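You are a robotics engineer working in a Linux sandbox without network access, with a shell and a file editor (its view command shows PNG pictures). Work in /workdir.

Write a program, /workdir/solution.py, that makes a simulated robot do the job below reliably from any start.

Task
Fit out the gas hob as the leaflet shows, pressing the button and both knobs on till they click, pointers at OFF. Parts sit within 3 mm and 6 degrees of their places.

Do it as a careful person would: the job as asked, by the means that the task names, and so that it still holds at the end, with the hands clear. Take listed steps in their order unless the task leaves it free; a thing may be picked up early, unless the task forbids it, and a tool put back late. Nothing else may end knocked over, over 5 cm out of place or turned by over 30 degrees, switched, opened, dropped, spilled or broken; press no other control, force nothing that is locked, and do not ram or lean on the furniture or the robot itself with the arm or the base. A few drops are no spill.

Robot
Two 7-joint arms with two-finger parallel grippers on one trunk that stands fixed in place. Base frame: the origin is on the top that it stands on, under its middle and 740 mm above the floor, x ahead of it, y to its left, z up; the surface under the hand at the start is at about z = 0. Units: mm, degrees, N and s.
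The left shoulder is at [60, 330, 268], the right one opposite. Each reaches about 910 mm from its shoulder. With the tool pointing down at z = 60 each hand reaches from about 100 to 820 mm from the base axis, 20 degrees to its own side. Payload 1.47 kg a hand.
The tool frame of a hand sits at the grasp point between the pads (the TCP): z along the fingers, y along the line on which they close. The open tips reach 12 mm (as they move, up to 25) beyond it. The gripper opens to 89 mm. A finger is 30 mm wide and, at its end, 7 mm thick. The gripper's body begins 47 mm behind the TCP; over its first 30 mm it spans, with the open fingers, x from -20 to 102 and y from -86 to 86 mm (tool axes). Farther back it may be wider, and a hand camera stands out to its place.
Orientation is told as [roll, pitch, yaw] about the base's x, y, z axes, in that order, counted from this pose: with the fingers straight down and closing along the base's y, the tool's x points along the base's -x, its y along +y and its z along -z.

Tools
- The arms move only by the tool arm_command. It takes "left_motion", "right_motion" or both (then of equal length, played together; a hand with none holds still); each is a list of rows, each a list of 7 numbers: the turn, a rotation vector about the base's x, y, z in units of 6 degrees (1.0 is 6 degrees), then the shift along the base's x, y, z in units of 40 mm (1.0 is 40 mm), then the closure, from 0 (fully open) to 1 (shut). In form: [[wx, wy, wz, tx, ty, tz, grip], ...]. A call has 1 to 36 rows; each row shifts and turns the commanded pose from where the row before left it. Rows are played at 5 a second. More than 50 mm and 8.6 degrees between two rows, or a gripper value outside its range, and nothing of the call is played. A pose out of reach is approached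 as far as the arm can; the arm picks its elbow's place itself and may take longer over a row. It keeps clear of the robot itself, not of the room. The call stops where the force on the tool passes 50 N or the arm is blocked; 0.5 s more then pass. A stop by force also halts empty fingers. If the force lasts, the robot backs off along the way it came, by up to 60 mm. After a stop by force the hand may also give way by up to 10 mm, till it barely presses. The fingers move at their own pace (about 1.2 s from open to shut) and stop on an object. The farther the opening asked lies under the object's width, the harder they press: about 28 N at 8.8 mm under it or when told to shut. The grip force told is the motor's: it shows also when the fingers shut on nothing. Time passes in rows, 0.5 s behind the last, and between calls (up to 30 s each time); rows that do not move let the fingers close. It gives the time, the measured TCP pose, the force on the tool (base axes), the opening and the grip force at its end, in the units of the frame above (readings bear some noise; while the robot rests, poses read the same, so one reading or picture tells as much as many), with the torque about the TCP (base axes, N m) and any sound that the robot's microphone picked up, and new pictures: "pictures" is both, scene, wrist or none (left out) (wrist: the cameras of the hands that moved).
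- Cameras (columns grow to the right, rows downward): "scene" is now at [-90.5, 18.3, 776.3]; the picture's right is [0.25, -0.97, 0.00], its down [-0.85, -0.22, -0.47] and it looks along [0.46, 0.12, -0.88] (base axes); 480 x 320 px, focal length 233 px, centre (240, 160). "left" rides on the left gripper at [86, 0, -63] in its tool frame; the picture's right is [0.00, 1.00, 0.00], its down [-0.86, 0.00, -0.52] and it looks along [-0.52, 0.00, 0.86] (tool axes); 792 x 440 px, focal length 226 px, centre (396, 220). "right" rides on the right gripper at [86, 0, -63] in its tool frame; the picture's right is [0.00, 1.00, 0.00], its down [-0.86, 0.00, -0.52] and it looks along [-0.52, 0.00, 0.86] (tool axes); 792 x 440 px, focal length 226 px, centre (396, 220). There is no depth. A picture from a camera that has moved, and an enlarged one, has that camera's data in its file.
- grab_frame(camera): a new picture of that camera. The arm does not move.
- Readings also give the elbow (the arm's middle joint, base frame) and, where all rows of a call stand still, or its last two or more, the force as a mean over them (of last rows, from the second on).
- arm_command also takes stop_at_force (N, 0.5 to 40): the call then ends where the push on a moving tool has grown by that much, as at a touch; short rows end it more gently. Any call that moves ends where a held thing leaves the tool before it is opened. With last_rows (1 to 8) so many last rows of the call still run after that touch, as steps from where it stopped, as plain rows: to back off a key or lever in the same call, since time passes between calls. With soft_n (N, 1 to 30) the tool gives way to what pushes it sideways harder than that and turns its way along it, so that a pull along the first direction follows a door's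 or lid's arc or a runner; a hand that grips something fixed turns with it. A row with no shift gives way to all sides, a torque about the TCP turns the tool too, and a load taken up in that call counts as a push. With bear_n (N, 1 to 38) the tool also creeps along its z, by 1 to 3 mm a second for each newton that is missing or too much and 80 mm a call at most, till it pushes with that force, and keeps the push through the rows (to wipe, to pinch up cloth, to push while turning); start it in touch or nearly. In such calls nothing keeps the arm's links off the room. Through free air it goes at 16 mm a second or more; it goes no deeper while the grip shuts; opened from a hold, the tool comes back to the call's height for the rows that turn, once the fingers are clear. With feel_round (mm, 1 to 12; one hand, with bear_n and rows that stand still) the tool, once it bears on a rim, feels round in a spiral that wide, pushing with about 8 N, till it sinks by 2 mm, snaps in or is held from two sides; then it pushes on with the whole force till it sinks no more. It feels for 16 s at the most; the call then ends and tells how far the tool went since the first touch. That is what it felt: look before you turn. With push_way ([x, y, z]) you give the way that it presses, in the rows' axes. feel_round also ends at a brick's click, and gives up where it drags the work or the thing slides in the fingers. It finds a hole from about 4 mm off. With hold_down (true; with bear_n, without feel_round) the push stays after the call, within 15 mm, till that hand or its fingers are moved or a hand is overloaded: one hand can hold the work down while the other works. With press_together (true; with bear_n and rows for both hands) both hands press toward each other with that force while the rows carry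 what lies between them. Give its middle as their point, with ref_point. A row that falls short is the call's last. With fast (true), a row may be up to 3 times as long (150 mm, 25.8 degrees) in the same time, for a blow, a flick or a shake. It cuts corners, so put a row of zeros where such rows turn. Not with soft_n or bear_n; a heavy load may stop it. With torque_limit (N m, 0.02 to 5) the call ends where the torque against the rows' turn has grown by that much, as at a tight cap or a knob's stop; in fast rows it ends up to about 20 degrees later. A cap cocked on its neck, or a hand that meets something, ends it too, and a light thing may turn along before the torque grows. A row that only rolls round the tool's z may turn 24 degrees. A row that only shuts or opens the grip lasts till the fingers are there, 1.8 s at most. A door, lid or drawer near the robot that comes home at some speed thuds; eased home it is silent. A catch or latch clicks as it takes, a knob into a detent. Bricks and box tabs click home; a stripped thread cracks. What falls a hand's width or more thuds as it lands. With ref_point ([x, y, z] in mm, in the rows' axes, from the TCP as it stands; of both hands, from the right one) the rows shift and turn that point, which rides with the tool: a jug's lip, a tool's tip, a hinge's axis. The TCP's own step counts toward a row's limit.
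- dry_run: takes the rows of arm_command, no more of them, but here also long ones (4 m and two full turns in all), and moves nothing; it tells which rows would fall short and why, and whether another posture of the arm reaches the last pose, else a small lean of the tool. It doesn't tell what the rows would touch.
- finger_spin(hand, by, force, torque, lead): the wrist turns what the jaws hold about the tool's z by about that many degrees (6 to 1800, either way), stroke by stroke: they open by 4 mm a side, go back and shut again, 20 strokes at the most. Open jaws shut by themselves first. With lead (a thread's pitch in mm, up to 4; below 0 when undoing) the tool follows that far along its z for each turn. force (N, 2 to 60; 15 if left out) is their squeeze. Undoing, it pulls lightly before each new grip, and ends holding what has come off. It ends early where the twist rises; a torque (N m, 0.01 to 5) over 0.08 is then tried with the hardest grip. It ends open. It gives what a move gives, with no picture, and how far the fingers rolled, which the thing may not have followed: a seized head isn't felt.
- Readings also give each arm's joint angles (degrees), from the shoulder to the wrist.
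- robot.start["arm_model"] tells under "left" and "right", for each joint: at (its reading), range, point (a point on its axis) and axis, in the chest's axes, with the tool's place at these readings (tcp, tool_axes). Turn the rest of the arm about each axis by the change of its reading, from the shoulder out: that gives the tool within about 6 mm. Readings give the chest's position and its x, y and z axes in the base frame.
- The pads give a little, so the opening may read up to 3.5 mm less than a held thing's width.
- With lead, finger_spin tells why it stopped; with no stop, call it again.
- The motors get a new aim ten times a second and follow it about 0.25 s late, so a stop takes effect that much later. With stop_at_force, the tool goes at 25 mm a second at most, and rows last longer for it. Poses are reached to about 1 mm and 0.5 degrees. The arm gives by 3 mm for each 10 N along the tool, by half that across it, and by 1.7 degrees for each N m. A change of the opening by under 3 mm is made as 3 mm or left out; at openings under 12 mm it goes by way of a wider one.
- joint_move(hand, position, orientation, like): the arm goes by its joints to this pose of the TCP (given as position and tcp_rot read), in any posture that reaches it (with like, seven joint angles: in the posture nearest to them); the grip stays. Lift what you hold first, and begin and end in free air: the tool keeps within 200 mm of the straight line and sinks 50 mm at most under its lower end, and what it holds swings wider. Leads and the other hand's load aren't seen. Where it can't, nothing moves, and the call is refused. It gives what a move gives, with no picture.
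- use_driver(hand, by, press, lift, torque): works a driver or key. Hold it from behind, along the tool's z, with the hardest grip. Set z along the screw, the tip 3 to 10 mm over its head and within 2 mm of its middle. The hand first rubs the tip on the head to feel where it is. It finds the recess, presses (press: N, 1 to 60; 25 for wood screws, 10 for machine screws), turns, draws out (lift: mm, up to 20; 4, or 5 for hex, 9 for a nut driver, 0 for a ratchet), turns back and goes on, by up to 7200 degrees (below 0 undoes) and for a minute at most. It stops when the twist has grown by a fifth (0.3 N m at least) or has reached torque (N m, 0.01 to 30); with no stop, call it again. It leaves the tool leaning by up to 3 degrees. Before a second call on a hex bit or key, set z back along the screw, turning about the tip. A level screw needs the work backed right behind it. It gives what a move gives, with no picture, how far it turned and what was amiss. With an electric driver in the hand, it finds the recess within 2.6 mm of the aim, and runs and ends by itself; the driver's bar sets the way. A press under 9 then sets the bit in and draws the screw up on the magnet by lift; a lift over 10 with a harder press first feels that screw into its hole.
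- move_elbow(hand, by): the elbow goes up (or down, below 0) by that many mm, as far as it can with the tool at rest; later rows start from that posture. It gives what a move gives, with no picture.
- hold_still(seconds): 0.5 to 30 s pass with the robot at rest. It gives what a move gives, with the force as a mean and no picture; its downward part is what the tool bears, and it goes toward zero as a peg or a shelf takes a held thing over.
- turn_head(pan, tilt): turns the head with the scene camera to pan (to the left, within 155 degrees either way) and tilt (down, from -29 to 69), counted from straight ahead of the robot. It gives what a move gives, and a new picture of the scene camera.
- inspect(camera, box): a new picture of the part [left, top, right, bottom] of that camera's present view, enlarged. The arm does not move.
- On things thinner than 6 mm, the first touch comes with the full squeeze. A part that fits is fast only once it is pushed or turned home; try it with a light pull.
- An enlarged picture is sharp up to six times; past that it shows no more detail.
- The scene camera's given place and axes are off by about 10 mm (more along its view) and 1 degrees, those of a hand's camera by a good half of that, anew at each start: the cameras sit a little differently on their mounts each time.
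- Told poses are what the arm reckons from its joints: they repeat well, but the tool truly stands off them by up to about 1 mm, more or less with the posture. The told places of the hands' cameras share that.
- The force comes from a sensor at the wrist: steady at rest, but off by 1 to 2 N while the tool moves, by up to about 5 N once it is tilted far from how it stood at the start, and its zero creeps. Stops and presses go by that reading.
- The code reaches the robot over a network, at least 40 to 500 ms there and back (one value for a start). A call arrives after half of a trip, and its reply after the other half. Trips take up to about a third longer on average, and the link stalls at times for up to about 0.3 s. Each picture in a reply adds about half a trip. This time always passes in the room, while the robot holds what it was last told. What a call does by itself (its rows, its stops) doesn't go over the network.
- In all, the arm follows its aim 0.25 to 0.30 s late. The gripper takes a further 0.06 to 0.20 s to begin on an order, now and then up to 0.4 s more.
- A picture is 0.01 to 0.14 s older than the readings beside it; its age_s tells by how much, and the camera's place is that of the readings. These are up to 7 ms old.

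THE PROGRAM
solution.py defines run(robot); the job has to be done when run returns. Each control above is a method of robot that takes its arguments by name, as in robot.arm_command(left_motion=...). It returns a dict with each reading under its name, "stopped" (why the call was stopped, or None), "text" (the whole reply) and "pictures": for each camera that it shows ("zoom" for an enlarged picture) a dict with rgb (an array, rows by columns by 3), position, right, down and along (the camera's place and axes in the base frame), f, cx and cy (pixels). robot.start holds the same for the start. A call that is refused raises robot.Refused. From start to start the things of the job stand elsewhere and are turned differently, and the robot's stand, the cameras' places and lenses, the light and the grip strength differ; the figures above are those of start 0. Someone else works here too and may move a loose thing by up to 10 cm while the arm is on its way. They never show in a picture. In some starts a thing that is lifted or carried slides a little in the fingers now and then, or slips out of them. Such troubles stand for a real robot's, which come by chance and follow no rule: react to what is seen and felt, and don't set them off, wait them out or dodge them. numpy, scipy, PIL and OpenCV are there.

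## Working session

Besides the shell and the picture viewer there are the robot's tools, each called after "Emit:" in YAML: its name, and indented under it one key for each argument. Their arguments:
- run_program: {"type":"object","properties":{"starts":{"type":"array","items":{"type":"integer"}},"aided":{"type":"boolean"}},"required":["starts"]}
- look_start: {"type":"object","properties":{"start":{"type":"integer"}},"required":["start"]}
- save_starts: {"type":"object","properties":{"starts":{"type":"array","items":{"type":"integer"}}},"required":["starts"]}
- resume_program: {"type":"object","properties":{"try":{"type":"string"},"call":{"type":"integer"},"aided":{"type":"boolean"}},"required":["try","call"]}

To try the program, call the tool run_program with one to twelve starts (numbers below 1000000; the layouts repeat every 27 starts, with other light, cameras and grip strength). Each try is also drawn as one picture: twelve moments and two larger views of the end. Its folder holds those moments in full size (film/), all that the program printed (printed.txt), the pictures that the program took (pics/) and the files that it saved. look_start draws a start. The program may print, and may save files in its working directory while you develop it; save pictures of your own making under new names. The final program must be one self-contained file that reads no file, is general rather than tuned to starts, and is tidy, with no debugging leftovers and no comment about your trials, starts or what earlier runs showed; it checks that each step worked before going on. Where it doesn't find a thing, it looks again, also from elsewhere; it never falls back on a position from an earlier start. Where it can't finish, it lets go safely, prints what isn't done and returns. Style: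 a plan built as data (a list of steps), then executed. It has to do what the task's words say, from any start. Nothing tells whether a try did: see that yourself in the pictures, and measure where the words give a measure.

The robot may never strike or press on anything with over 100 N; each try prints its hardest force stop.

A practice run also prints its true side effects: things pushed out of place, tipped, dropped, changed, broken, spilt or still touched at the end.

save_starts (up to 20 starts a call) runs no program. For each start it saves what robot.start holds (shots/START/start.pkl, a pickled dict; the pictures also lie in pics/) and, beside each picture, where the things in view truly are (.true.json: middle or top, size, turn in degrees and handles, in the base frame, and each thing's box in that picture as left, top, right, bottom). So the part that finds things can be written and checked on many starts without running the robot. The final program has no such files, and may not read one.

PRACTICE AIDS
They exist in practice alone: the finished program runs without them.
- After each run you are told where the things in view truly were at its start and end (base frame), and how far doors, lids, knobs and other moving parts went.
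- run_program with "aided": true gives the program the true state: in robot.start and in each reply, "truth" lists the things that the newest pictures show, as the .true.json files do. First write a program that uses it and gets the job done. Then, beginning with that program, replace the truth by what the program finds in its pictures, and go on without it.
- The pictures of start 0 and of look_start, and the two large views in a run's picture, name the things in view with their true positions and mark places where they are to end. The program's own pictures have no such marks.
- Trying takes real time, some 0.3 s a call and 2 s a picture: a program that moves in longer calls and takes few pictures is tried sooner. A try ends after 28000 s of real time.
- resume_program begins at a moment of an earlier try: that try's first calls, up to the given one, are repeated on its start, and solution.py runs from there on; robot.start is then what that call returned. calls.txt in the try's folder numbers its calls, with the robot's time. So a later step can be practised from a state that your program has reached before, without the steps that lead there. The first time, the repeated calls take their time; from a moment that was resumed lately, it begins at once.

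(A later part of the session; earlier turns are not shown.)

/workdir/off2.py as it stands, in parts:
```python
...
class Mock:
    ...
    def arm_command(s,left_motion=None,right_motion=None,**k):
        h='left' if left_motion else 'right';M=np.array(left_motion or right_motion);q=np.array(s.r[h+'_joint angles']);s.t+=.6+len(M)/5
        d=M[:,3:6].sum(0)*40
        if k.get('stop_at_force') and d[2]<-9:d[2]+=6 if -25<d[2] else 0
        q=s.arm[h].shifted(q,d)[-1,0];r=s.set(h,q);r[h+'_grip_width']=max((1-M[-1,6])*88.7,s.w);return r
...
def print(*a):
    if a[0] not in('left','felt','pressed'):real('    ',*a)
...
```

View /workdir/runs/046_start92/film.png

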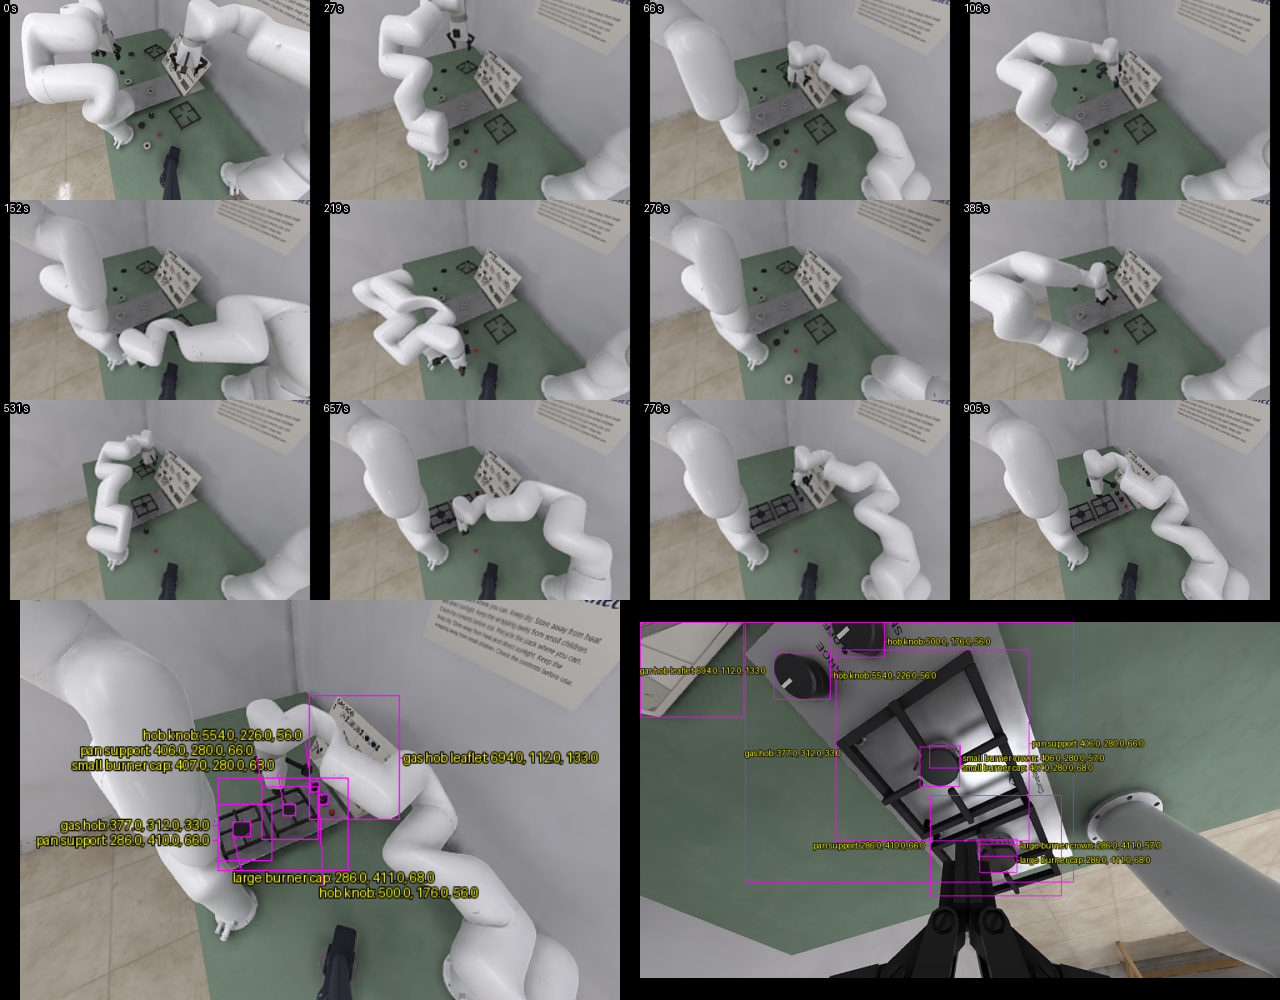

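```bash
cd /workdir && cat > chk.py <<'EOF'
import sys,re,math
SEATS={'large burner crown':[(-135,0,57)],'small burner crown':[(42,0,57)],'large burner cap':[(-135,0,68)],'small burner cap':[(42,0,68)],
'pan support':[(-135,0,66),(42,0,66)],'hob knob':[(183,72,56),(183,-2,56)],'spark button':[(183,-74,53)]}
for line in sys.stdin:
    if not line.strip(): continue
    name,rest=line.split('|')
    th=[(m[0].strip(),[float(v) for v in m[1].split(',')],float(m[2])) for m in re.findall(r'([a-z ]+) middle \[([^\]]*)\], turned ([-0-9.]+)',rest)]
    hob=[t for t in th if t[0]=='gas hob'][0]; a=math.radians(hob[2])
    worst=0;wz=0;wa=0;n=0
    for k,p,yaw in th:
        if k not in SEATS: continue
        n+=1
        dx,dy=p[0]-hob[1][0],p[1]-hob[1][1]
        x,y=dx*math.cos(a)+dy*math.sin(a),-dx*math.sin(a)+dy*math.cos(a)
        s=min(SEATS[k],key=lambda s:math.hypot(x-s[0],y-s[1]))
        worst=max(worst,math.hypot(x-s[0],y-s[1])); wz=max(wz,abs(p[2]-s[2]))
        per={'pan support':90,'hob knob':360}.get(k)
        if per: wa=max(wa,abs((yaw-hob[2]+per/2)%per-per/2))
    print(name,n,'parts listed; worst xy %.1f z %.1f turn %.1f'%(worst,wz,wa))
EOF
cat > /tmp/e.txt <<'EOF'
81|gas hob middle [306.0, 206.0, 33.0], turned -89.0 degrees; large burner cap middle [305.0, 342.0, 68.0], turned 31.0 degrees; pan support middle [307.0, 164.0, 66.0], turned -89.0 degrees; small burner cap middle [308.0, 164.0, 68.0], turned -26.0 degrees; pan support middle [304.0, 342.0, 66.0], turned -90.0 degrees; hob knob middle [306.0, 23.0, 56.0], turned -89.0 degrees; hob knob middle [380.0, 24.0, 56.0], turned -89.0 degrees; spark button middle [234.0, 22.0, 53.0], turned -178.0 degrees
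82|gas hob middle [342.0, 125.0, 33.0], turned -77.0 degrees; large burner cap middle [312.0, 257.0, 68.0], turned -137.0 degrees; pan support middle [352.0, 84.0, 66.0], turned 103.0 degrees; small burner crown middle [353.0, 84.0, 57.0], turned 43.0 degrees; small burner cap middle [352.0, 84.0, 68.0], turned -84.0 degrees; pan support middle [312.0, 257.0, 66.0], turned 103.0 degrees; hob knob middle [382.0, -53.0, 56.0], turned -76.0 degrees; hob knob middle [454.0, -36.0, 56.0], turned -77.0 degrees; spark button middle [312.0, -70.0, 53.0], turned -12.0 degrees
83|gas hob middle [304.0, 141.0, 33.0], turned -83.0 degrees; large burner crown middle [287.0, 275.0, 57.0], turned -158.0 degrees; large burner cap middle [287.0, 275.0, 68.0], turned 69.0 degrees; pan support middle [308.0, 99.0, 66.0], turned -173.0 degrees; small burner crown middle [310.0, 99.0, 57.0], turned -7.0 degrees; small burner cap middle [309.0, 98.0, 68.0], turned 87.0 degrees; pan support middle [287.0, 275.0, 66.0], turned -173.0 degrees; hob knob middle [325.0, -41.0, 56.0], turned -81.0 degrees; hob knob middle [398.0, -31.0, 56.0], turned -83.0 degrees; spark button middle [253.0, -50.0, 53.0], turned 150.0 degrees
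84|gas hob middle [324.0, 105.0, 33.0], turned -86.0 degrees; large burner cap middle [315.0, 240.0, 68.0], turned 103.0 degrees; pan support middle [314.0, 240.0, 66.0], turned -86.0 degrees; small burner crown middle [328.0, 62.0, 57.0], turned 4.0 degrees; small burner cap middle [327.0, 62.0, 68.0], turned -38.0 degrees; pan support middle [327.0, 63.0, 66.0], turned -175.0 degrees; hob knob middle [336.0, -78.0, 56.0], turned -86.0 degrees; hob knob middle [410.0, -73.0, 56.0], turned -85.0 degrees; spark button middle [264.0, -83.0, 53.0], turned -19.0 degrees
85|gas hob middle [385.0, 406.0, 33.0], turned -129.0 degrees; large burner crown middle [470.0, 511.0, 57.0], turned 36.0 degrees; large burner cap middle [470.0, 510.0, 68.0], turned 102.0 degrees; pan support middle [470.0, 511.0, 66.0], turned 141.0 degrees; small burner crown middle [360.0, 373.0, 57.0], turned -143.0 degrees; small burner cap middle [360.0, 372.0, 68.0], turned -67.0 degrees; pan support middle [359.0, 373.0, 66.0], turned -128.0 degrees; hob knob middle [269.0, 264.0, 56.0], turned -128.0 degrees; hob knob middle [327.0, 218.0, 56.0], turned -129.0 degrees; spark button middle [213.0, 309.0, 53.0], turned 97.0 degrees
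86|gas hob middle [284.0, 265.0, 33.0], turned -93.0 degrees; large burner cap middle [289.0, 400.0, 68.0], turned 81.0 degrees; pan support middle [282.0, 223.0, 66.0], turned -93.0 degrees; small burner cap middle [283.0, 223.0, 68.0], turned -45.0 degrees; pan support middle [291.0, 400.0, 66.0], turned -93.0 degrees; hob knob middle [274.0, 82.0, 56.0], turned -92.0 degrees; hob knob middle [348.0, 79.0, 56.0], turned -92.0 degrees; spark button middle [202.0, 86.0, 53.0], turned -19.0 degrees
87|gas hob middle [523.0, 310.0, 33.0], turned -141.0 degrees; large burner crown middle [627.0, 396.0, 57.0], turned -126.0 degrees; large burner cap middle [628.0, 396.0, 68.0], turned 172.0 degrees; pan support middle [627.0, 395.0, 66.0], turned 39.0 degrees; small burner cap middle [489.0, 284.0, 68.0], turned -93.0 degrees; pan support middle [490.0, 283.0, 66.0], turned 39.0 degrees; hob knob middle [427.0, 138.0, 56.0], turned -140.0 degrees; hob knob middle [380.0, 195.0, 56.0], turned -141.0 degrees; spark button middle [335.0, 251.0, 53.0], turned -100.0 degrees
88|gas hob middle [470.0, -329.0, 33.0], turned 53.0 degrees; large burner crown middle [387.0, -436.0, 57.0], turned 173.0 degrees; large burner cap middle [387.0, -436.0, 68.0], turned -20.0 degrees; pan support middle [495.0, -296.0, 66.0], turned 143.0 degrees; small burner crown middle [495.0, -295.0, 57.0], turned 10.0 degrees; small burner cap middle [495.0, -296.0, 68.0], turned -85.0 degrees; pan support middle [387.0, -435.0, 66.0], turned -128.0 degrees; hob knob middle [524.0, -140.0, 56.0], turned 52.0 degrees; hob knob middle [582.0, -185.0, 56.0], turned 54.0 degrees; spark button middle [639.0, -229.0, 53.0], turned 10.0 degrees
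89|gas hob middle [305.0, 317.0, 33.0], turned -90.0 degrees; large burner crown middle [305.0, 452.0, 57.0], turned 150.0 degrees; large burner cap middle [305.0, 451.0, 68.0], turned -149.0 degrees; pan support middle [306.0, 275.0, 66.0], turned -90.0 degrees; small burner crown middle [306.0, 275.0, 57.0], turned -75.0 degrees; small burner cap middle [306.0, 275.0, 68.0], turned 27.0 degrees; pan support middle [304.0, 452.0, 66.0], turned 91.0 degrees; hob knob middle [379.0, 134.0, 56.0], turned -89.0 degrees; hob knob middle [305.0, 134.0, 56.0], turned -90.0 degrees; spark button middle [233.0, 133.0, 53.0], turned -100.0 degrees
90|gas hob middle [473.0, 312.0, 33.0], turned -134.0 degrees; large burner crown middle [566.0, 409.0, 57.0], turned 91.0 degrees; large burner cap middle [566.0, 410.0, 68.0], turned 125.0 degrees; pan support middle [566.0, 409.0, 66.0], turned 136.0 degrees; small burner cap middle [444.0, 282.0, 68.0], turned -175.0 degrees; pan support middle [445.0, 282.0, 66.0], turned -134.0 degrees; hob knob middle [344.0, 181.0, 56.0], turned -133.0 degrees; hob knob middle [398.0, 130.0, 56.0], turned -134.0 degrees; spark button middle [293.0, 231.0, 53.0], turned -160.0 degrees
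91|gas hob middle [269.0, 395.0, 33.0], turned -84.0 degrees; large burner crown middle [255.0, 530.0, 57.0], turned -99.0 degrees; large burner cap middle [255.0, 529.0, 68.0], turned 135.0 degrees; pan support middle [255.0, 529.0, 66.0], turned 96.0 degrees; small burner crown middle [274.0, 353.0, 57.0], turned -98.0 degrees; small burner cap middle [274.0, 353.0, 68.0], turned 126.0 degrees; pan support middle [274.0, 353.0, 66.0], turned 97.0 degrees; hob knob middle [287.0, 213.0, 56.0], turned -83.0 degrees; hob knob middle [361.0, 221.0, 56.0], turned -84.0 degrees; spark button middle [215.0, 205.0, 53.0], turned -121.0 degrees
92|gas hob middle [377.0, 312.0, 33.0], turned -47.0 degrees; large burner crown middle [286.0, 411.0, 57.0], turned -62.0 degrees; large burner cap middle [286.0, 411.0, 68.0], turned -145.0 degrees; pan support middle [286.0, 410.0, 66.0], turned -138.0 degrees; small burner crown middle [406.0, 280.0, 57.0], turned 28.0 degrees; small burner cap middle [407.0, 280.0, 68.0], turned 61.0 degrees; pan support middle [406.0, 280.0, 66.0], turned -137.0 degrees; hob knob middle [554.0, 226.0, 56.0], turned -47.0 degrees; hob knob middle [500.0, 176.0, 56.0], turned -47.0 degrees; spark button middle [447.0, 127.0, 53.0], turned -89.0 degrees
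EOF
python3 chk.py < /tmp/e.txt; cat src/dev_res.py; cat src/dev_log.py; ls runs/046_start92/pics | wc -l; ls runs/046_start92/pics | tail -80 | grep png | tr '\n' ' '; sed -n 400,529p runs/046_start92/calls.txt | tr '\n' ';'
```

```text
81 7 parts listed; worst xy 1.7 z 0.0 turn 1.0
82 8 parts listed; worst xy 1.6 z 0.0 turn 1.0
83 9 parts listed; worst xy 1.3 z 0.0 turn 2.0
84 8 parts listed; worst xy 1.5 z 0.0 turn 1.0
85 9 parts listed; worst xy 2.0 z 0.0 turn 1.0
86 7 parts listed; worst xy 2.1 z 0.0 turn 1.0
87 8 parts listed; worst xy 1.6 z 0.0 turn 1.0
88 9 parts listed; worst xy 2.5 z 0.0 turn 1.0
89 9 parts listed; worst xy 2.2 z 0.0 turn 1.0
90 8 parts listed; worst xy 1.2 z 0.0 turn 1.0
91 9 parts listed; worst xy 1.4 z 0.0 turn 1.0
92 9 parts listed; worst xy 1.9 z 0.0 turn 1.0


# ======== harness: resume with the first steps done
_survey = Eyes.refine_bench
def refine(self):
    _survey(self); b = self.bench
    b.fitted = PLAN[:7]; b.loose = [p for p in b.loose if p.kind is BUTTON]
    b.doubt(Part(KNOB, upright(430, 300)))
Eyes.refine_bench = refine
after(Camera, '__init__', lambda s, r, p: setattr(s, 'balance', np.array([1, .98, 1], np.float32)))
_run2 = run
def run(robot):
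    s = robot.start
    s['pictures'] = {k: robot.grab_frame(camera=k)['pictures'][k] for k in ('scene', 'left', 'right')}
    if 'arm_model' not in s: s['arm_model'] = ARM_MODEL
    _run2(robot)
ARM_MODEL = {'left': {'at': [39.43, -40.22, -22.75, 130.61, -14.46, 87.46, -157.64], 'range': [[-175.0, 175.0], [-116.0, 118.0], [-175.0, 175.0], [-3.0, 181.0], [-175.0, 175.0], [-95.0, 178.0], [-175.0, 175.0]], 'point': [[60.0, 330.0, 0.0], [60.0, 330.0, 0.0], [-86.1, 450.2, 223.8], [-44.7, 442.4, 255.0], [282.3, 328.9, 314.6], [282.3, 328.9, 314.6], [352.5, 300.0, 217.6]], 'axis': [[0.0, 0.0, -1.0], [0.6351, 0.7724, 0.0], [0.4987, -0.4101, -0.7636], [0.3577, 0.8998, -0.2497], [-0.924, 0.3797, 0.0449], [0.3801, 0.9249, -0.0002], [0.0007, 0.0, 1.0]], 'slides': [False, False, False, False, False, False, False], 'tcp': [352.4, 300.1, 67.8], 'tool_axes': [[-1.0, -0.0004, 0.0007], [-0.0004, 1.0, 0.0], [-0.0007, 0.0, -1.0]]}, 'right': {'at': [35.57, -10.2, 3.93, 111.61, 0.72, 78.57, -140.66], 'range': [[-175.0, 175.0], [-116.0, 118.0], [-175.0, 175.0], [-3.0, 181.0], [-175.0, 175.0], [-95.0, 178.0], [-175.0, 175.0]], 'point': [[60.0, -330.0, 0.0], [60.0, -330.0, 0.0], [17.8, -360.2, 288.4], [57.6, -327.3, 297.7], [328.7, -104.1, 305.7], [328.7, -104.1, 305.7], [387.5, -56.0, 208.7]], 'axis': [[0.0, 0.0, 1.0], [-0.5818, 0.8134, 0.0], [-0.144, -0.103, 0.9842], [-0.6353, 0.7722, -0.0121], [0.7584, 0.6209, -0.1982], [-0.6334, 0.7738, 0.0003], [-0.0001, 0.0002, -1.0]], 'slides': [False, False, False, False, False, False, False], 'tcp': [387.5, -55.9, 58.9], 'tool_axes': [[-1.0, 0.0006, 0.0001], [0.0006, 1.0, 0.0002], [-0.0001, 0.0002, -1.0]]}}


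# ======== development logging
import sys, pickle, time, traceback, os
np.set_printoptions(precision=1, suppress=True, linewidth=200)
LOG = []; TAG = ['']
_call = Rig.call
def call(self, control, **a):
    self.n = getattr(self, 'n', 0) + 1
    try:
        r = _call(self, control, **a)
    except Exception as e:
        print('   REFUSED', self.n, control, {k: np.round(v, 0).tolist() if isinstance(v, list) else v for k, v in a.items() if 'motion' not in k}, str(e)[:160]); raise
    if r.get('pictures'): self.truth = r.get('truth')
    ex = [ln[:200] for ln in r['text'].split('\n') if not ln.startswith(('left_', 'right_', 'chest', 'head', 'time_s', 'truth')) and 'joints allow' not in ln and 'stops so far' not in ln] if 'time_s' in r and not r.get('pictures') else []
    ex = [e.replace("the commanded pose now lies on the row's line, as far along as the tool got", '').replace('the force on the tool changed by as much as was asked', 'touch') for e in ex]
    ex = [e.replace('stopped in row 2 (left hand): it sank and bears again, or is held from two sides; the commanded pose is now the measured one', 'sank').replace('stopped in row 2 (right hand): it sank and bears again, or is held from two sides; the commanded pose is now the measured one', 'sank').replace('tool went since the first touch', 'went').replace(' hand out of reach, approached as far as the arm can', ' SHORT') for e in ex]
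    if ex and not (len(ex) == 1 and 'touch; ' in ex[0] and a.get('stop_at_force') in (3, 5, 10, 20)):
        h = a.get('hand') or ('left' if 'left_motion' in a else 'right')
        print('  ', self.n, r['time_s'], control, h, r[h + '_position'], r[h + '_tcp_rot'], 'w', r[h + '_grip_width'], *ex)
    return r
Rig.call = call
_view = Eyes.view
def view(self, camera, picture, covers=()):
    v = _view(self, camera, picture, covers)
    hand = next((h for h in self.rig.hands if h.side == camera), None)
    f = sys._getframe(1); names = []
    while f is not None and len(names) < 5:
        names.append(f.f_code.co_name); f = f.f_back
    LOG.append(dict(n=getattr(self.rig, 'n', 0), camera=camera, by=names, step=TAG[0], picture={k: x for k, x in picture.items() if k != 'rgb'}, body=self.rig.spheres(), truth=getattr(self.rig, 'truth', None),
                    tool=hand and hand.pose, opening=hand and hand.opening, mount=self.cameras[camera].mount.copy(), held=hand and hand.held and (hand.held.kind.name, hand.held.tool),
                    hob=self.bench.hob, leaflet=self.bench.leaflet, top=(self.bench.top, self.bench.top_half), loose=[(p.kind.name, p.pose) for p in self.bench.loose], fitted=[PLAN.index(s) for s in self.bench.fitted]))
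    return v
Eyes.view = view
def after(cls, name, fn):
    old = getattr(cls, name)
    def new(self, *a, **k):
        r = old(self, *a, **k); fn(self, r, *a); return r
    setattr(cls, name, new)
_do = Fitter.attempt
def do(self, step, *a):
    if TAG[0] != step.label: print('==', step.label, 'call', self.rig.n, 't', self.rig.readings['time_s'], 'pic', len(LOG))
    TAG[0] = step.label
    return _do(self, step, *a)
Fitter.attempt = do
def tilt_of(p): return math.degrees(math.acos(np.clip(p[2, 2], -1, 1)))
def pitch_of(m):
    t = min((m.part.pose @ upright(0, 0, 0, a) @ m.grip.tool for a in m.grip.turns(m.part.pose, False)), key=lambda t: t[2, 2]); return round(math.degrees(math.asin(t[2, 0])))
after(Chooser, 'choose', lambda s, m, step: print('   NO MOVE') if m is None else print('   move', m.hand.side, pitch_of(m), m.part.middle.round(), '' if m.onward is None else (m.onward[:2, 3].round(), tip_of(m.onward)), '' if m.slide is None else m.slide.round(), *([f'TILT {tilt_of(m.part.pose):.0f}'] if tilt_of(m.part.pose) > 1 else []), *([f'SQUEEZE {s.squeeze}'] if s.squeeze else [])))
_ff = FallenSearch.fits
def _fits(self, point, radius):
    t0 = time.time(); fits = _ff(self, point, radius); kind = self.kind
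    T = {(tuple(t['centre']), t.get('tilt')) for e in LOG[-3:] for t in e['truth'] or [] if 'centre' in t and t['name'].endswith(kind.name) and norm((t['centre'] - point)[:2]) < 60 + radius}
    print('  ', 'scout' if radius else 'close', point[:2].round(), 'pic', len(LOG) - 1, len(self.views), *[f'-> {kind.middle(f.pose).round()} t{tilt_of(f.pose):.0f} {f.sureness:.2f}' for f in fits[:2 if radius else 1] if f.sureness > .4], *T, f'{time.time() - t0:.0f}s')
    LOG[-1]['scouted' if radius else 'examined'] = (kind.name, point, len(self.views))
    return fits
FallenSearch.fits = _fits
after(Eyes, 'survey', lambda s, r: print('hob', s.bench.hob[:2, 3], round(yaw_of(s.bench.hob), 1), 'leaflet', s.bench.leaflet[:2, 3], 'parts', len(s.bench.loose), s.cameras['left'].mount, s.cameras['right'].mount))
after(Fitter, 'lower_onto_seat', lambda s, r, hand, step, t: print('   home', r, (hand.pose - t)[:3, 3] @ t[:3, :3] * [1, 1, -1]))
after(Eyes, 'fit_at_seat', lambda s, r, views, step, *a: print('   on seat', bool(r[0].sureness > .6 and r[1] < 1.5 and r[2] < 2) or sys._getframe(2).f_code.co_name == 'look_over' and bool(step.kind.colour == 'light' or r[0].agreement > .5 and r[1] < 3), step.kind.name, f'{r[1]:.1f} mm {r[2]:.1f} deg {r[0].agreement:.2f} {r[0].in_sight:.2f} pic', len(LOG) - 1))
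def carried(s, route, *a):
    hand = sys._getframe(2).f_locals['self']; b = hand.rig.bench
    if hand.held:
        Q = np.vstack([np.linspace(p, q, 20) for p, q in zip(route, route[1:])]); P = s.space.arm.frames(Q)[1][6]
        edge = (b.top_half - np.abs(apply(inverse(b.top), P)[:, :2])).min(1); lean = s.space.leaning(Q).max()
        if edge.min() < min(edge[0], edge[-1], 100) - 15 or P[:, 2].max() > 200 or lean > 20: print('   CARRY edge', edge.min().round(), 'z', P[:, 2].max().round(), 'lean', round(lean), 'len', norm(np.diff(P, axis=0)).sum().round(), 'of', norm(P[0] - P[-1]).round(), 'legs', len(route) - 1)
after(RouteSearch, 'run', carried)
_held = fit_held
def fit_held(view, grip, tool, tolerance):
    f = _held(view, grip, tool, tolerance); p = tool @ inverse(grip.tool); d = (f.pose - p)[:3, 3] @ tool[:3, :3]
    if np.abs(d).max() > (2.5 if tolerance > 1 else .7) or f.sureness < .62: print('   SLID pic', len(LOG) - 1, d, f'tilt {tilt_of(f.pose):.1f} {f.agreement:.2f} {f.in_sight:.2f}')
    return f
_run = run
def run(robot):
    real = sys.stdout; sys.stdout = open('out.txt', 'w', buffering=1); t0 = time.time()
    try:
        _run(robot)
    except Exception:
        print(traceback.format_exc())
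    print('real s', round(time.time() - t0), 'cpu', round(time.process_time()))
    pickle.dump(LOG, open('log.pkl', 'wb')); sys.stdout = real
286
443_right.png 447_zoom.png 449_zoom.png 451_zoom.png 453_right.png 454_zoom.png 461_zoom.png 473_zoom.png 477_zoom.png 479_zoom.png 481_zoom.png 484_zoom.png 486_zoom.png 488_zoom.png 490_zoom.png 492_zoom.png 494_zoom.png 496_zoom.png 499_zoom.png 501_zoom.png 509_zoom.png 511_zoom.png 513_zoom.png 515_right.png 516_zoom.png 524_zoom.png 536_zoom.png 540_right.png 543_right.png 547_zoom.png 549_zoom.png 551_zoom.png 554_right.png 555_zoom.png 563_zoom.png 570_zoom.png 573_right.png 576_right.png 578_right.png 581_right.png 400 664.7 s arm_command;401 664.9 s inspect;402 667.2 s joint_move;403 667.4 s inspect;404 669.0 s arm_command;405 669.2 s grab_frame;406 669.5 s inspect;407 670.9 s arm_command;408 671.9 s arm_command;409 673.8 s arm_command;410 675.3 s arm_command;411 677.0 s arm_command;412 678.5 s arm_command;413 678.7 s inspect;414 680.5 s arm_command;415 681.8 s arm_command;416 686.3 s arm_command;417 687.2 s arm_command;418 693.2 s arm_command;419 694.1 s arm_command;420 700.0 s arm_command;421 700.9 s arm_command;422 705.4 s arm_command;423 706.7 s arm_command;424 706.9 s inspect;425 708.1 s arm_command;426 710.2 s arm_command;427 714.9 s joint_move;428 715.1 s inspect;429 718.4 s joint_move;430 718.6 s inspect;431 721.9 s joint_move;432 722.1 s inspect;433 736.9 s joint_move;434 737.1 s inspect;435 740.4 s joint_move;436 740.5 s inspect;437 743.9 s joint_move;438 744.0 s inspect;439 749.9 s joint_move;440 750.1 s inspect;441 753.4 s joint_move;442 753.5 s inspect;443 756.9 s joint_move;444 757.1 s inspect;445 772.8 s joint_move;446 773.0 s inspect;447 776.3 s joint_move;448 776.5 s inspect;449 779.8 s joint_move;450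 780.0 s inspect;451 783.5 s arm_command;452 786.7 s joint_move;453 787.6 s arm_command;454 788.7 s arm_command;455 789.6 s arm_command;456 791.5 s arm_command;457 793.2 s arm_command;458 793.4 s inspect;459 795.4 s arm_command;460 795.6 s inspect;461 796.7 s joint_move;462 796.9 s inspect;463 798.6 s arm_command;464 798.7 s grab_frame;465 799.1 s inspect;466 800.6 s arm_command;467 801.5 s arm_command;468 803.2 s arm_command;469 804.7 s arm_command;470 807.5 s arm_command;471 808.6 s arm_command;472 810.1 s arm_command;473 810.3 s inspect;474 812.2 s arm_command;475 813.5 s arm_command;476 818.0 s arm_command;477 818.9 s arm_command;478 824.6 s arm_command;479 825.5 s arm_command;480 831.4 s arm_command;481 832.3 s arm_command;482 836.1 s arm_command;483 837.4 s arm_command;484 837.6 s inspect;485 840.6 s arm_command;486 843.3 s joint_move;487 844.8 s joint_move;488 845.1 s grab_frame;489 846.3 s arm_command;490 848.8 s arm_command;491 848.9 s grab_frame;492 850.1 s arm_command;493 852.2 s arm_command;494 853.9 s arm_command;495 854.0 s inspect;496 857.7 s arm_command;497 857.8 s inspect;498 860.7 s joint_move;499 860.9 s inspect;500 863.4 s arm_command;501 863.5 s grab_frame;502 863.9 s inspect;503 865.4 s arm_command;504 866.3 s arm_command;505 868.2 s arm_command;506 869.8 s arm_command;507 872.2 s arm_command;508 873.5 s arm_command;509 875.2 s arm_command;510 875.3 s inspect;511 877.0 s arm_command;512 878.3 s arm_command;513 882.3 s arm_command;514 883.2 s arm_command;515 887.7 s arm_command;516 889.1 s arm_command;517 889.2 s inspect;518 891.7 s joint_move;519 894.1 s joint_move;520 894.2 s grab_frame;521 896.2 s joint_move;522 897.9 s joint_move;523 898.1 s grab_frame;524 901.1 s joint_move;525 901.3 s grab_frame;526 903.2 s joint_move;527 905.0 s joint_move;528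 905.1 s grab_frame;
```

```bash
cd /workdir && cat src/d_hand.py src/g_eyes.py
```

```text
# ----------------------------------------------------------------------------------------------------
# Moving the hands

PARKED = np.array([-155.0, -15, 0, 40, 0, -25, 0])      # upright over its own base, clear of all


class Rig:
    """The robot with its latest readings and its two hands, of which one works while the other waits."""

    def __init__(self, robot, bench):
        self.robot, self.bench, self.readings = robot, bench, robot.start
        self.clicks = 0
        self.random = np.random.default_rng(0)
        self.hands = [Hand(self, side) for side in ("left", "right")]
        self.feet = np.array([(0, 0)] + [hand.arm.shoulder[:2] for hand in self.hands])     # of mast and arms

    def call(self, control, **arguments):
        reply = getattr(self.robot, control)(**arguments)
        if "time_s" in reply:
            self.readings = reply
        self.clicks += any(sound in str(reply.get("heard")) for sound in ("snap", "click"))
        return reply

    @property
    def working_hand(self):
        return min(self.hands, key=lambda hand: hand.is_parked)

    def spheres(self):
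        return np.vstack([hand.spheres(hand.posture) for hand in self.hands] + [MAST_SPHERES])


class Hand:
    """One arm with its gripper and what that holds."""

    def __init__(self, rig, side):
        self.rig, self.side, self.arm = rig, side, Arm(rig.robot.start, side)
        self.aim, self.closure = self.pose, 0.0     # as last commanded
        self.held = None                            # the Grip on the part that it carries
        self.is_parked = False
        self.failed = []                            # hovering postures that led to no grip
        self.refused = []                           # postures that the robot would not go to

    def reading(self, name):
        return np.array(self.rig.readings[f"{self.side}_{name}"], float)

    @property
    def other(self):
        return next(hand for hand in self.rig.hands if hand is not self)

    @property
    def posture(self):
        return self.reading("joint angles")

    @property
    def pose(self):
        turned = Rotation.from_euler("xyz", self.reading("tcp_rot"), degrees=True)
        return make_pose(self.reading("position"), turned.as_matrix() @ TOOL_DOWN)

    @property
    def load(self):
        return Part(self.held.kind, self.pose @ inverse(self.held.tool))

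    @property
    def opening(self):
        return float(np.clip(self.reading("grip_width"), 0, FULL_OPENING))

    def spheres(self, posture):
        centres, radii, _ = self.arm.spheres(posture, hand_spheres(self.opening))
        return np.vstack([np.c_[centres[0], radii], self.arm.column])

    def space(self, blocks, opening=None, parked=False):
        """The room that this arm has with the other one where it is, or else parked."""
        other = self.other.spheres(PARKED if parked else self.other.posture)
        on_tool = hand_spheres(self.opening if opening is None else opening)
        return Space(self.arm, on_tool, blocks, other, self.failed)

    def travel_space(self, goal):
        """The room that this arm has with its load, on the way to a posture."""
        space = self.space(self.rig.bench.obstacles())
        if self.held:
            load = placed(part_spheres(self.held.kind), inverse(self.held.tool))
            space.on_tool, space.load_over = np.vstack([space.on_tool, load]), self.rig.bench
            up_now, up_then = self.pose[2, :3], self.arm.tool_pose(goal)[2, :3]
            space.load_up = up_then if up_now @ up_then > 0.97 else None
        return space

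    def distance_to(self, point):
        """On the level, from the shoulder."""
        return norm(point[:2] - self.arm.shoulder[:2])

    def reaches_well(self, spot):
        return 260 < self.distance_to(spot) < 620 and spot[0] > 100

    def plumb_at(self, point, roll=0.0):
        """A tool pose that points down; unless it is rolled, its camera is on the side away from the shoulder."""
        x, y = (point - self.arm.shoulder)[:2]
        return make_pose(point, turn(Z, math.degrees(math.atan2(y, x)) + 180 + roll) @ TOOL_DOWN)

    def nearest_first(self, *rolls):
        """Rising rolls of the wrist, begun from the end that it is nearer to."""
        return rolls if self.posture[6] < 0 else rolls[::-1]

    def posture_for(self, pose, room=20.0):
        """An easy posture for a pose in free air, or None."""
        postures = self.arm.solve(pose)
        if len(postures):
            space = self.space(self.rig.bench.obstacles(), parked=True)
            postures = postures[np.min(space.clearance(postures), 0) > room]
        return postures[np.argmin(self.arm.awkwardness(postures))] if len(postures) else None

    def park(self):
        if not self.is_parked:
            self.follow_route(PARKED)
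            self.is_parked = True

    def travel(self, goal):
        """Go to a posture through free air, with the other hand out of the way."""
        self.other.park()
        self.follow_route(goal)

    def try_travel(self, goal):
        try:
            self.travel(goal)
        except Setback:
            return False
        return True

    def follow_route(self, goal):
        self.is_parked = False
        for _ in range(8):
            route = RouteSearch(self.travel_space(goal), self.posture, goal, self.refused).run(self.rig.random)
            if all(self.follow_line(a, b) for a, b in zip(route, route[1:])):
                return
        raise Setback(f"the {self.side} arm does not get to its goal")

    def follow_line(self, start, end, stretch=50.0):
        """Move by the joints, in stretches so short that the arm keeps to the planned line."""
        postures = np.linspace(start, end, 1 + math.ceil(max(np.abs(end - start)[:6].max(), 1) / stretch))
        for before, posture in zip(postures, postures[1:]):
            pose = self.arm.tool_pose(posture)
            angles = Rotation.from_matrix(pose[:3, :3] @ TOOL_DOWN).as_euler("xyz", degrees=True)
            try:
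                reply = self.rig.call("joint_move", hand=self.side, position=pose[:3, 3].tolist(),
                                      orientation=angles.tolist(), like=posture.tolist())
            except self.rig.robot.Refused:
                if stretch > 10 and self.follow_line(before, posture, stretch / 2.5):
                    continue
                self.refused.append(posture)
                return False
            self.aim = self.pose if reply["stopped"] else pose
            self.check_load()
            if reply["stopped"]:
                self.refused.append(posture)
            elbow = self.arm.frames(posture)[1][3][0]
            if reply["stopped"] or norm(self.reading("elbow") - elbow) > 60:
                return False
        return True

    def rows_to(self, target, stride):
        shift = target[:3, 3] - self.aim[:3, 3]
        twist = Rotation.from_matrix(target[:3, :3] @ self.aim[:3, :3].T).as_rotvec(degrees=True)
        count = int(np.clip(math.ceil(max(norm(shift) / stride, norm(twist) / 5)), 1, 33))
        return [[*(twist / count / 6), *(shift / count / 40), self.closure]] * count

    def command(self, rows, **options):
        return self.rig.call("arm_command", **{f"{self.side}_motion": rows}, **options)

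    def still(self, count):
        return [[0.0] * 6 + [self.closure]] * count

    def glide(self, target, stride=20.0, **options):
        """Move the tool along a straight line. Tells whether it arrived."""
        start = self.aim[:3, 3]
        reply = self.command(self.rows_to(target, stride), **options)
        arrived = not reply["stopped"] and norm(self.pose[:3, 3] - target[:3, 3]) < 3
        if arrived:
            self.aim = target
        else:
            way = unit(target[:3, 3] - start)
            self.aim = make_pose(start + way * (way @ (self.pose[:3, 3] - start)), self.aim[:3, :3])
        self.check_load()
        return arrived

    def settle(self, target):
        """Glide to a pose, then take out the error that the arm's readings show. Tells whether it arrived."""
        if not self.glide(target, 5, stop_at_force=10):
            return False
        self.glide(target @ inverse(self.pose) @ target)
        return True

    def rise(self, height):
        """Go straight up until the TCP is that high."""
        if height > self.aim[2, 3] + 1:
            self.glide(raised(self.aim, height - self.aim[2, 3]))

    def set_opening(self, opening):
        if abs(1 - opening / FULL_OPENING - self.closure) > 0.005:
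            self.closure = float(np.clip(1 - opening / FULL_OPENING, 0, 1))
            self.command(self.still(1))

    def check_load(self):
        grip = self.held
        if grip and ("left the tool" in str(self.rig.readings.get("stopped"))
                     or self.opening + grip.play < min(grip.kind.width - 5, grip.kind.width * 0.7)):
            part, self.held = self.load, None
            self.rig.bench.doubt(part)
            raise Setback(f"the {part.kind.name} slipped out of the fingers")


# ----------------------------------------------------------------------------------------------------
# Looking

SEAT_TOLERANCE = 2.7
POINTER_AIM, POINTER_TOLERANCE = 3.0, 4.8       # before and after the press


def viewpoints(hand, point, roll):
    """Tool poses for a look at a point: plumb over it, or else slanting in from the shoulder's side."""
    rolls = (roll, roll + 30, roll - 30)
    for back, height, rolled in itertools.product((0, 60, -60, 130), (130, 190), rolls):
        yield hand.plumb_at(point + height * UP, rolled) @ upright(back, 0)
    hinge = turn(Z, roll / 4) @ unit(np.cross(point - hand.arm.shoulder, UP))
    for distance, slant, rolled in itertools.product((150, 230, 330), (25, 45), rolls):
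        plumb = make_pose(-point) @ hand.plumb_at(point + distance * UP, rolled)
        yield make_pose(point, rotation_by(slant * hinge)) @ plumb


class Eyes:
    """Takes the pictures and keeps the bench's record up to date from them."""

    def __init__(self, rig):
        self.rig, self.bench = rig, rig.bench
        self.cameras = {name: Camera(picture) for name, picture in rig.robot.start["pictures"].items()}
        self.overviews = []

    def view(self, camera, picture, covers=()):
        return View(picture, self.cameras[camera], np.vstack([self.rig.spheres(), *covers]))

    def wide(self, hand, covers=()):
        return self.view(hand.side, self.rig.call("grab_frame", camera=hand.side)["pictures"][hand.side], covers)

    def zoomed(self, hand, part, margin=14.0, covers=()):
        """An enlarged picture of a part."""
        told = self.rig.robot.start["pictures"][hand.side]
        size, focal = np.array(np.shape(told["rgb"])[1::-1]), told["f"]
        camera = hand.pose @ HAND_CAMERA @ self.cameras[hand.side].correction()
        local = apply(inverse(camera), part.middle + 0.2 * part.kind.height * UP)
        reach = size * np.clip((1.3 * part.kind.radius + margin) * focal / local[2] / size[1], 1 / 12, 1 / 2)
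        middle = np.clip(size / 2 + focal * local[:2] / local[2], reach, size - reach)
        box = [round(edge) for edge in (*(middle - reach), *(middle + reach))]
        picture = self.rig.call("inspect", camera=hand.side, box=box)["pictures"]["zoom"]
        return self.view(hand.side, picture, covers)

    def head_sweep(self, pans, tilt):
        return [self.view("scene", self.rig.call("turn_head", pan=pan, tilt=tilt)["pictures"]["scene"])
                for pan in pans]

    def spin(self, hand, posture):
        """Pictures from one posture with the hand rolled to three angles."""
        views = []
        space = hand.space(self.bench.obstacles(), parked=True)
        for roll in hand.nearest_first(-120, 0, 120):
            goal = np.r_[posture[:6], roll]
            if np.min(space.clearance(goal)) > 15 and hand.try_travel(goal):
                views.append(self.wide(hand))
        return views

    def lookouts(self, hand, near):
        """Postures high over the bench with their distances from a pose, the nearest first."""
        poses = [hand.plumb_at(apply(upright(*hand.arm.shoulder[:2], 400, azimuth), [radius, 0, 0]))
                 for azimuth in range(-90, 91, 45) for radius in (300, 540)]
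        found = [(apart(pose, near), hand, hand.posture_for(pose)) for pose in poses if self.bench.holds(pose[:3, 3])]
        return sorted((lookout for lookout in found if lookout[2] is not None), key=lambda lookout: lookout[0])

    def visits(self, hand, choices):
        """Takes the hand to one pose of each choice, the first that it can reach, and yields its posture."""
        for poses in choices:
            posture = first(map(hand.posture_for, poses))
            if posture is not None and hand.try_travel(posture):
                yield posture

    def hob_views(self, hand):
        """Pictures from close above the hob, looking four ways in turn."""
        hob = self.bench.hob
        spots = sorted(apply(hob, box(range(-160, 161, 40), (-50, 0, 50), [215])), key=lambda spot: (
            norm(spot[:2] - hob[:2, 3]) / 3 + abs(hand.distance_to(spot) - 420)))
        choices = [[hand.plumb_at(spot, roll) @ upright(-70, 0) for spot in spots]
                   for roll in hand.nearest_first(-135, -45, 45, 135)]
        return [self.wide(hand) for _ in self.visits(hand, choices)]

    def go_round(self, point):
        """Holds a camera on three sides of a point in turn, if the hands get there, and yields its hand."""
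        count = 0
        for hand in sorted(self.rig.hands, key=lambda hand: hand.distance_to(point) + 250 * hand.is_parked):
            hand.set_opening(FULL_OPENING)
            for _ in self.visits(hand, [viewpoints(hand, point, roll) for roll in hand.nearest_first(-110, 0, 110)]):
                count += 1
                yield hand
            if count > 1:
                return

    def find_bench(self):
        for pans, tilt in (((-85, 85, 15), 52), ((50, -50, -130, 130, 0), 65)):
            self.overviews += self.head_sweep(pans, tilt)
            found = find_bench_top(self.overviews)
            if found:
                self.bench.top, self.bench.top_half = found
                return
        raise DeadEnd("the bench top is not in sight")

    def refine_bench(self):
        """Measure the bench top again, with the head's camera calibrated on the hob."""
        fit = fit_shape(self.overviews, HOB_SHAPE, self.bench.hob, np.zeros(6), (30, 16, 10, 6, 4),
                        cameras=[self.cameras["scene"]])
        found = fit.agreement > 0.7 and find_bench_top(self.overviews)
        if found:
            self.bench.top, self.bench.top_half = found

    def survey(self):
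        """Find the hob, the leaflet and the parts, and calibrate the hands' cameras on the hob."""
        bench, hands, views = self.bench, self.rig.hands, []
        bench.hob = bench.leaflet = None
        for lookouts in itertools.zip_longest(*(self.lookouts(hand, bench.top) for hand in hands)):
            for _, hand, posture in filter(None, lookouts):
                views += self.spin(hand, posture)
            bench.hob = find_hob(views, bench)
            bench.leaflet = None if bench.hob is None else find_leaflet(views, bench)
            if bench.leaflet is None:
                continue
            for hand in sorted(hands, key=lambda hand: hand.is_parked):
                views += self.hob_views(hand)
            fit = calibrate_on_hob(views, bench.hob, [self.cameras[hand.side] for hand in hands])
            bench.hob, bench.leaflet = fit.pose, find_leaflet(views, bench)
            if fit.agreement > (0.45 if bench.fitted else 0.55) and bench.leaflet is not None:
                self.note_parts(views)
                return
            bench.hob = bench.leaflet = None
        raise DeadEnd("the hob and its leaflet are not in sight")

    def note_parts(self, views, around=None):
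        """Bring the list of loose parts up to date, the latest seen last. Gives those that were seen."""
        bench, blocks, seen = self.bench, self.bench.screens(), []
        for part in list(bench.loose):
            if part.stands_on_bench and (around is None or norm((part.middle - around)[:2]) < CLOSE_BY):
                under_hand = part.kind is SUPPORT and around is not None
                closest = views if under_hand else best_views(views, part.middle, blocks)
                fit = fit_part(closest, part.kind, part.pose, (7, 4, 2), blocks)
                if fit.is_sure:
                    part.pose = fit.pose
                    seen.append(part)
                elif looks_gone(closest, part, blocks):
                    bench.forget(part)
        for kind, fit in find_parts(views, bench, around):
            rivals = [part for part in bench.loose if apart(part.pose, fit.pose) < 25]
            if all(part.stands_on_bench and part not in seen and fit.in_sight > 0.85 for part in rivals):
                is_back = kind in bench.last_seen and apart(bench.last_seen[kind], fit.pose) < 10
                seen.append(Part(kind, fit.pose, is_confirmed=is_back))
                bench.loose = [part for part in bench.loose if part not in rivals]
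        ranked = seen + [part for part in reversed(bench.loose) if part not in seen]
        bench.loose = [part for index, part in enumerate(ranked)
                       if sum(other.kind is part.kind for other in ranked[:index]) < bench.still_loose(part.kind)][::-1]
        return [part for part in seen if part in bench.loose]

    def sweeps(self, near):
        """Pictures from one lookout after another, beginning near a pose."""
        lookouts = [lookout for hand in self.rig.hands for lookout in self.lookouts(hand, near)]
        for _, hand, posture in sorted(lookouts, key=lambda lookout: lookout[0] + 150 * lookout[1].is_parked):
            yield self.spin(hand, posture)

    def search(self, kind, point, radius):
        """Fits of a fallen part within that distance of a point, from pictures taken all round it."""
        bench, suspect = self.bench, Part(kind, make_pose(point - kind.height / 2 * UP))
        bars = [placed(bar_spheres(), part.pose) for part in bench.loose + bench.seated() if part.kind is SUPPORT]
        views = [self.zoomed(hand, suspect, 25 + 0.7 * radius, bars) for hand in self.go_round(point)]
        return FallenSearch(views, bench, kind).fits(point, radius)

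    def close_looks(self, kind):
        """Search the bench area by area, from where a part was lost, and yield a close fit of each suspect."""
        bench, near = self.bench, self.bench.last_seen.get(kind, self.bench.top)[:3, 3]
        areas = apply(bench.top, level_grid(120 - bench.top_half, bench.top_half - 60, 205, 0).reshape(-1, 3))
        areas = [area for area in areas if min(hand.distance_to(area) for hand in self.rig.hands) < 1050]
        for area in [near, *sorted(areas, key=lambda area: norm(area - near))]:
            for suspect in self.search(kind, np.r_[area[:2], 40], 170)[:3]:
                if suspect.sureness > 0.45:
                    yield from self.search(kind, kind.middle(suspect.pose), 0)[:1]

    def find_fallen(self, kind):
        """Note the first sure fit of a fallen part, or else the best of the fair ones."""
        best = Fit(None, 0.5, 1.0)
        for fit in self.close_looks(kind):
            best = max(best, fit, key=lambda fit: fit.sureness)
            if best.is_sure:
                break
        if best.pose is not None:
            self.bench.loose.append(Part(kind, best.pose, is_confirmed=True))

    def look_for(self, kind):
        """Look for all parts that fell, and on until a loose part of this kind is known. Tells whether one is."""
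        def known():
            return any(part.kind is kind for part in self.bench.loose)

        for fallen in sorted(self.bench.fallen, key=lambda fallen: -fallen.radius):
            self.find_fallen(fallen)
            self.bench.fallen.remove(fallen)
        if not known():
            for views in self.sweeps(self.bench.last_seen.get(kind, self.bench.top)):
                self.note_parts(views)
                if known():
                    break
        return known()

    def measure_loose(self, hand, part):
        """Measure the part under the hand, and those round it. A confirmed part need not show from here."""
        seen = self.note_parts([self.wide(hand)], hand.pose[:3, 3]) if part.stands_on_bench else [part]
        if part not in seen and not (part.is_confirmed and part in self.bench.loose):
            self.bench.forget(part)
            raise Setback(f"the {part.kind.name} is no longer where it was")

    def measure_held(self, hand, tolerance=0.7):
        """Measure how the part sits in the fingers."""
        grip = hand.held
        fit = fit_held(self.zoomed(hand, hand.load), grip, hand.pose, tolerance)
        if fit.sureness < 0.45:
            raise Setback(f"the {grip.kind.name} does not sit well in the fingers")
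        hand.held = Grip(grip.kind, inverse(fit.pose) @ hand.pose)

    def measure_hob(self, hand):
        """Measure the hob from the posture in which the hand is to work on it."""
        covers = [placed(part_spheres(part.kind), part.pose) for part in self.bench.seated() + [hand.load]]
        fit = fit_shape([self.wide(hand, covers)], HOB_SHAPE, self.bench.hob, np.array([3, 3, 1, 0.2, 0.2, 1]),
                        (6, 3, 2, 1.5))
        if fit.agreement < 0.35:
            raise HobMoved("the hob is no longer where it was")
        here = apply(inverse(self.bench.hob), hand.pose[:3, 3] * [1, 1, 0] + CUP_Z * UP)
        self.bench.hob = upright(*apply(fit.pose, here)[:2], 0, yaw_of(fit.pose)) @ upright(*-here[:2])

    def fit_at_seat(self, views, step):
        """Fits the step's part at its seat. Gives the fit and by how much the part is shifted and turned."""
        seat, period = self.bench.seat(step), step.kind.period
        fit = fit_part(views, step.kind, seat, (8, 5, 3, 1.5))
        return fit, apart(fit.pose, seat), abs(wrap(yaw_of(inverse(seat) @ fit.pose), period)) if period else 0

    def check_seated(self, hand, step, most_turn):
        """Look at a part that was let go. One that is not on its seat, or is turned, counts as loose again."""
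        part = Part(step.kind, self.bench.seat(step))
        fit, shifted, turned = self.fit_at_seat([self.zoomed(hand, part)], step)
        if fit.sureness < 0.45 or shifted > SEAT_TOLERANCE:
            self.bench.doubt(part)
            raise Setback(f"the {step.kind.name} is not on its seat")
        if turned > most_turn:
            self.bench.forget(part)
            self.bench.loose.append(Part(step.kind, fit.pose, is_confirmed=True))
            raise Setback(f"the {step.kind.name} is turned on its seat")

    def look_over(self):
        """Look the hob over and undo the steps whose parts have left their seats. A cap hides its crown."""
        views = self.hob_views(self.rig.working_hand)
        for step, part in list(zip(self.bench.fitted, self.bench.seated()))[::-1]:
            closest = best_views(views, part.middle, ())
            if closest and all(cover.kind is SUPPORT for cover in self.bench.covering(step)):
                fit, shifted, _ = self.fit_at_seat(closest, step)
                if fit.agreement < 0.35 or shifted > 5:
                    self.bench.undo(step)
```

```bash
cd /workdir && cat > solution.py <<'EOF'
def show(r, h):
    print(r['time_s'], r[h+'_position'], r[h+'_tcp_rot'], 'F', r[h+'_wrist_force'], 'T', r[h+'_wrist_torque'], 'w', r[h+'_grip_width'], r.get('heard'), str(r.get('stopped'))[:110])
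def run(robot):
    s = robot.start
    h = min(('left','right'), key=lambda k: s[k+'_position'][2])
    show(s, h); print(s[h+'_joint angles'])
    z0 = s[h+'_position'][2]
    def cmd(rows, **k):
        r = robot.arm_command(**{h+'_motion': rows}, **k); show(r, h); return r
    for f in (20, 30, 40, 40):
        r = cmd([[0,0,0,0,0,-1/40,1]]*26, stop_at_force=f)
        if r.get('heard'): break
        cmd([[0,0,0,0,0,(z0-r[h+'_position'][2])/40,1]])
EOF
sed -n 255,345p runs/046_start84/calls.txt | tr '\n' ';'
```

```text
255 376.5 s joint_move;256 376.6 s inspect;257 379.7 s joint_move;258 379.8 s inspect;259 383.1 s joint_move;260 383.1 s inspect;261 392.6 s joint_move;262 392.6 s inspect;263 395.9 s joint_move;264 395.9 s inspect;265 399.1 s joint_move;266 399.2 s inspect;267 402.6 s arm_command;268 405.7 s joint_move;269 406.6 s arm_command;270 407.8 s arm_command;271 408.6 s arm_command;272 410.4 s arm_command;273 411.9 s arm_command;274 411.9 s inspect;275 413.9 s arm_command;276 414.0 s inspect;277 415.0 s joint_move;278 415.1 s inspect;279 416.6 s arm_command;280 416.7 s grab_frame;281 416.9 s inspect;282 418.3 s arm_command;283 419.1 s arm_command;284 420.8 s arm_command;285 422.2 s arm_command;286 423.7 s arm_command;287 425.1 s arm_command;288 425.2 s inspect;289 427.0 s arm_command;290 428.2 s arm_command;291 432.1 s arm_command;292 432.9 s arm_command;293 438.0 s arm_command;294 438.9 s arm_command;295 444.8 s arm_command;296 446.0 s arm_command;297 446.1 s inspect;298 452.3 s arm_command;299 454.6 s joint_move;300 456.2 s joint_move;301 459.0 s joint_move;302 460.6 s joint_move;303 462.1 s joint_move;304 464.4 s joint_move;305 466.9 s joint_move;306 468.7 s joint_move;307 470.7 s joint_move;308 473.2 s joint_move;309 475.1 s joint_move;310 475.2 s grab_frame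;311 477.2 s arm_command;312 478.9 s arm_command;313 478.9 s grab_frame;314 480.2 s arm_command;315 482.0 s arm_command;316 483.4 s arm_command;317 483.5 s inspect;318 486.3 s arm_command;319 486.4 s inspect;320 488.5 s joint_move;321 495.1 s arm_command;322 496.4 s arm_command;323 498.2 s arm_command;324 500.7 s arm_command;325 503.7 s joint_move;326 503.8 s grab_frame;327 504.9 s arm_command;328 506.6 s arm_command;329 506.6 s grab_frame;330 507.8 s arm_command;331 509.6 s arm_command;332 511.1 s arm_command;333 511.1 s inspect;334 513.9 s arm_command;335 513.9 s inspect;336 516.6 s joint_move;337 516.7 s inspect;338 518.3 s arm_command;339 518.3 s grab_frame;340 518.6 s inspect;341 519.9 s arm_command;342 521.6 s arm_command;343 523.1 s arm_command;344 524.5 s arm_command;345 528.8 s arm_command;
```

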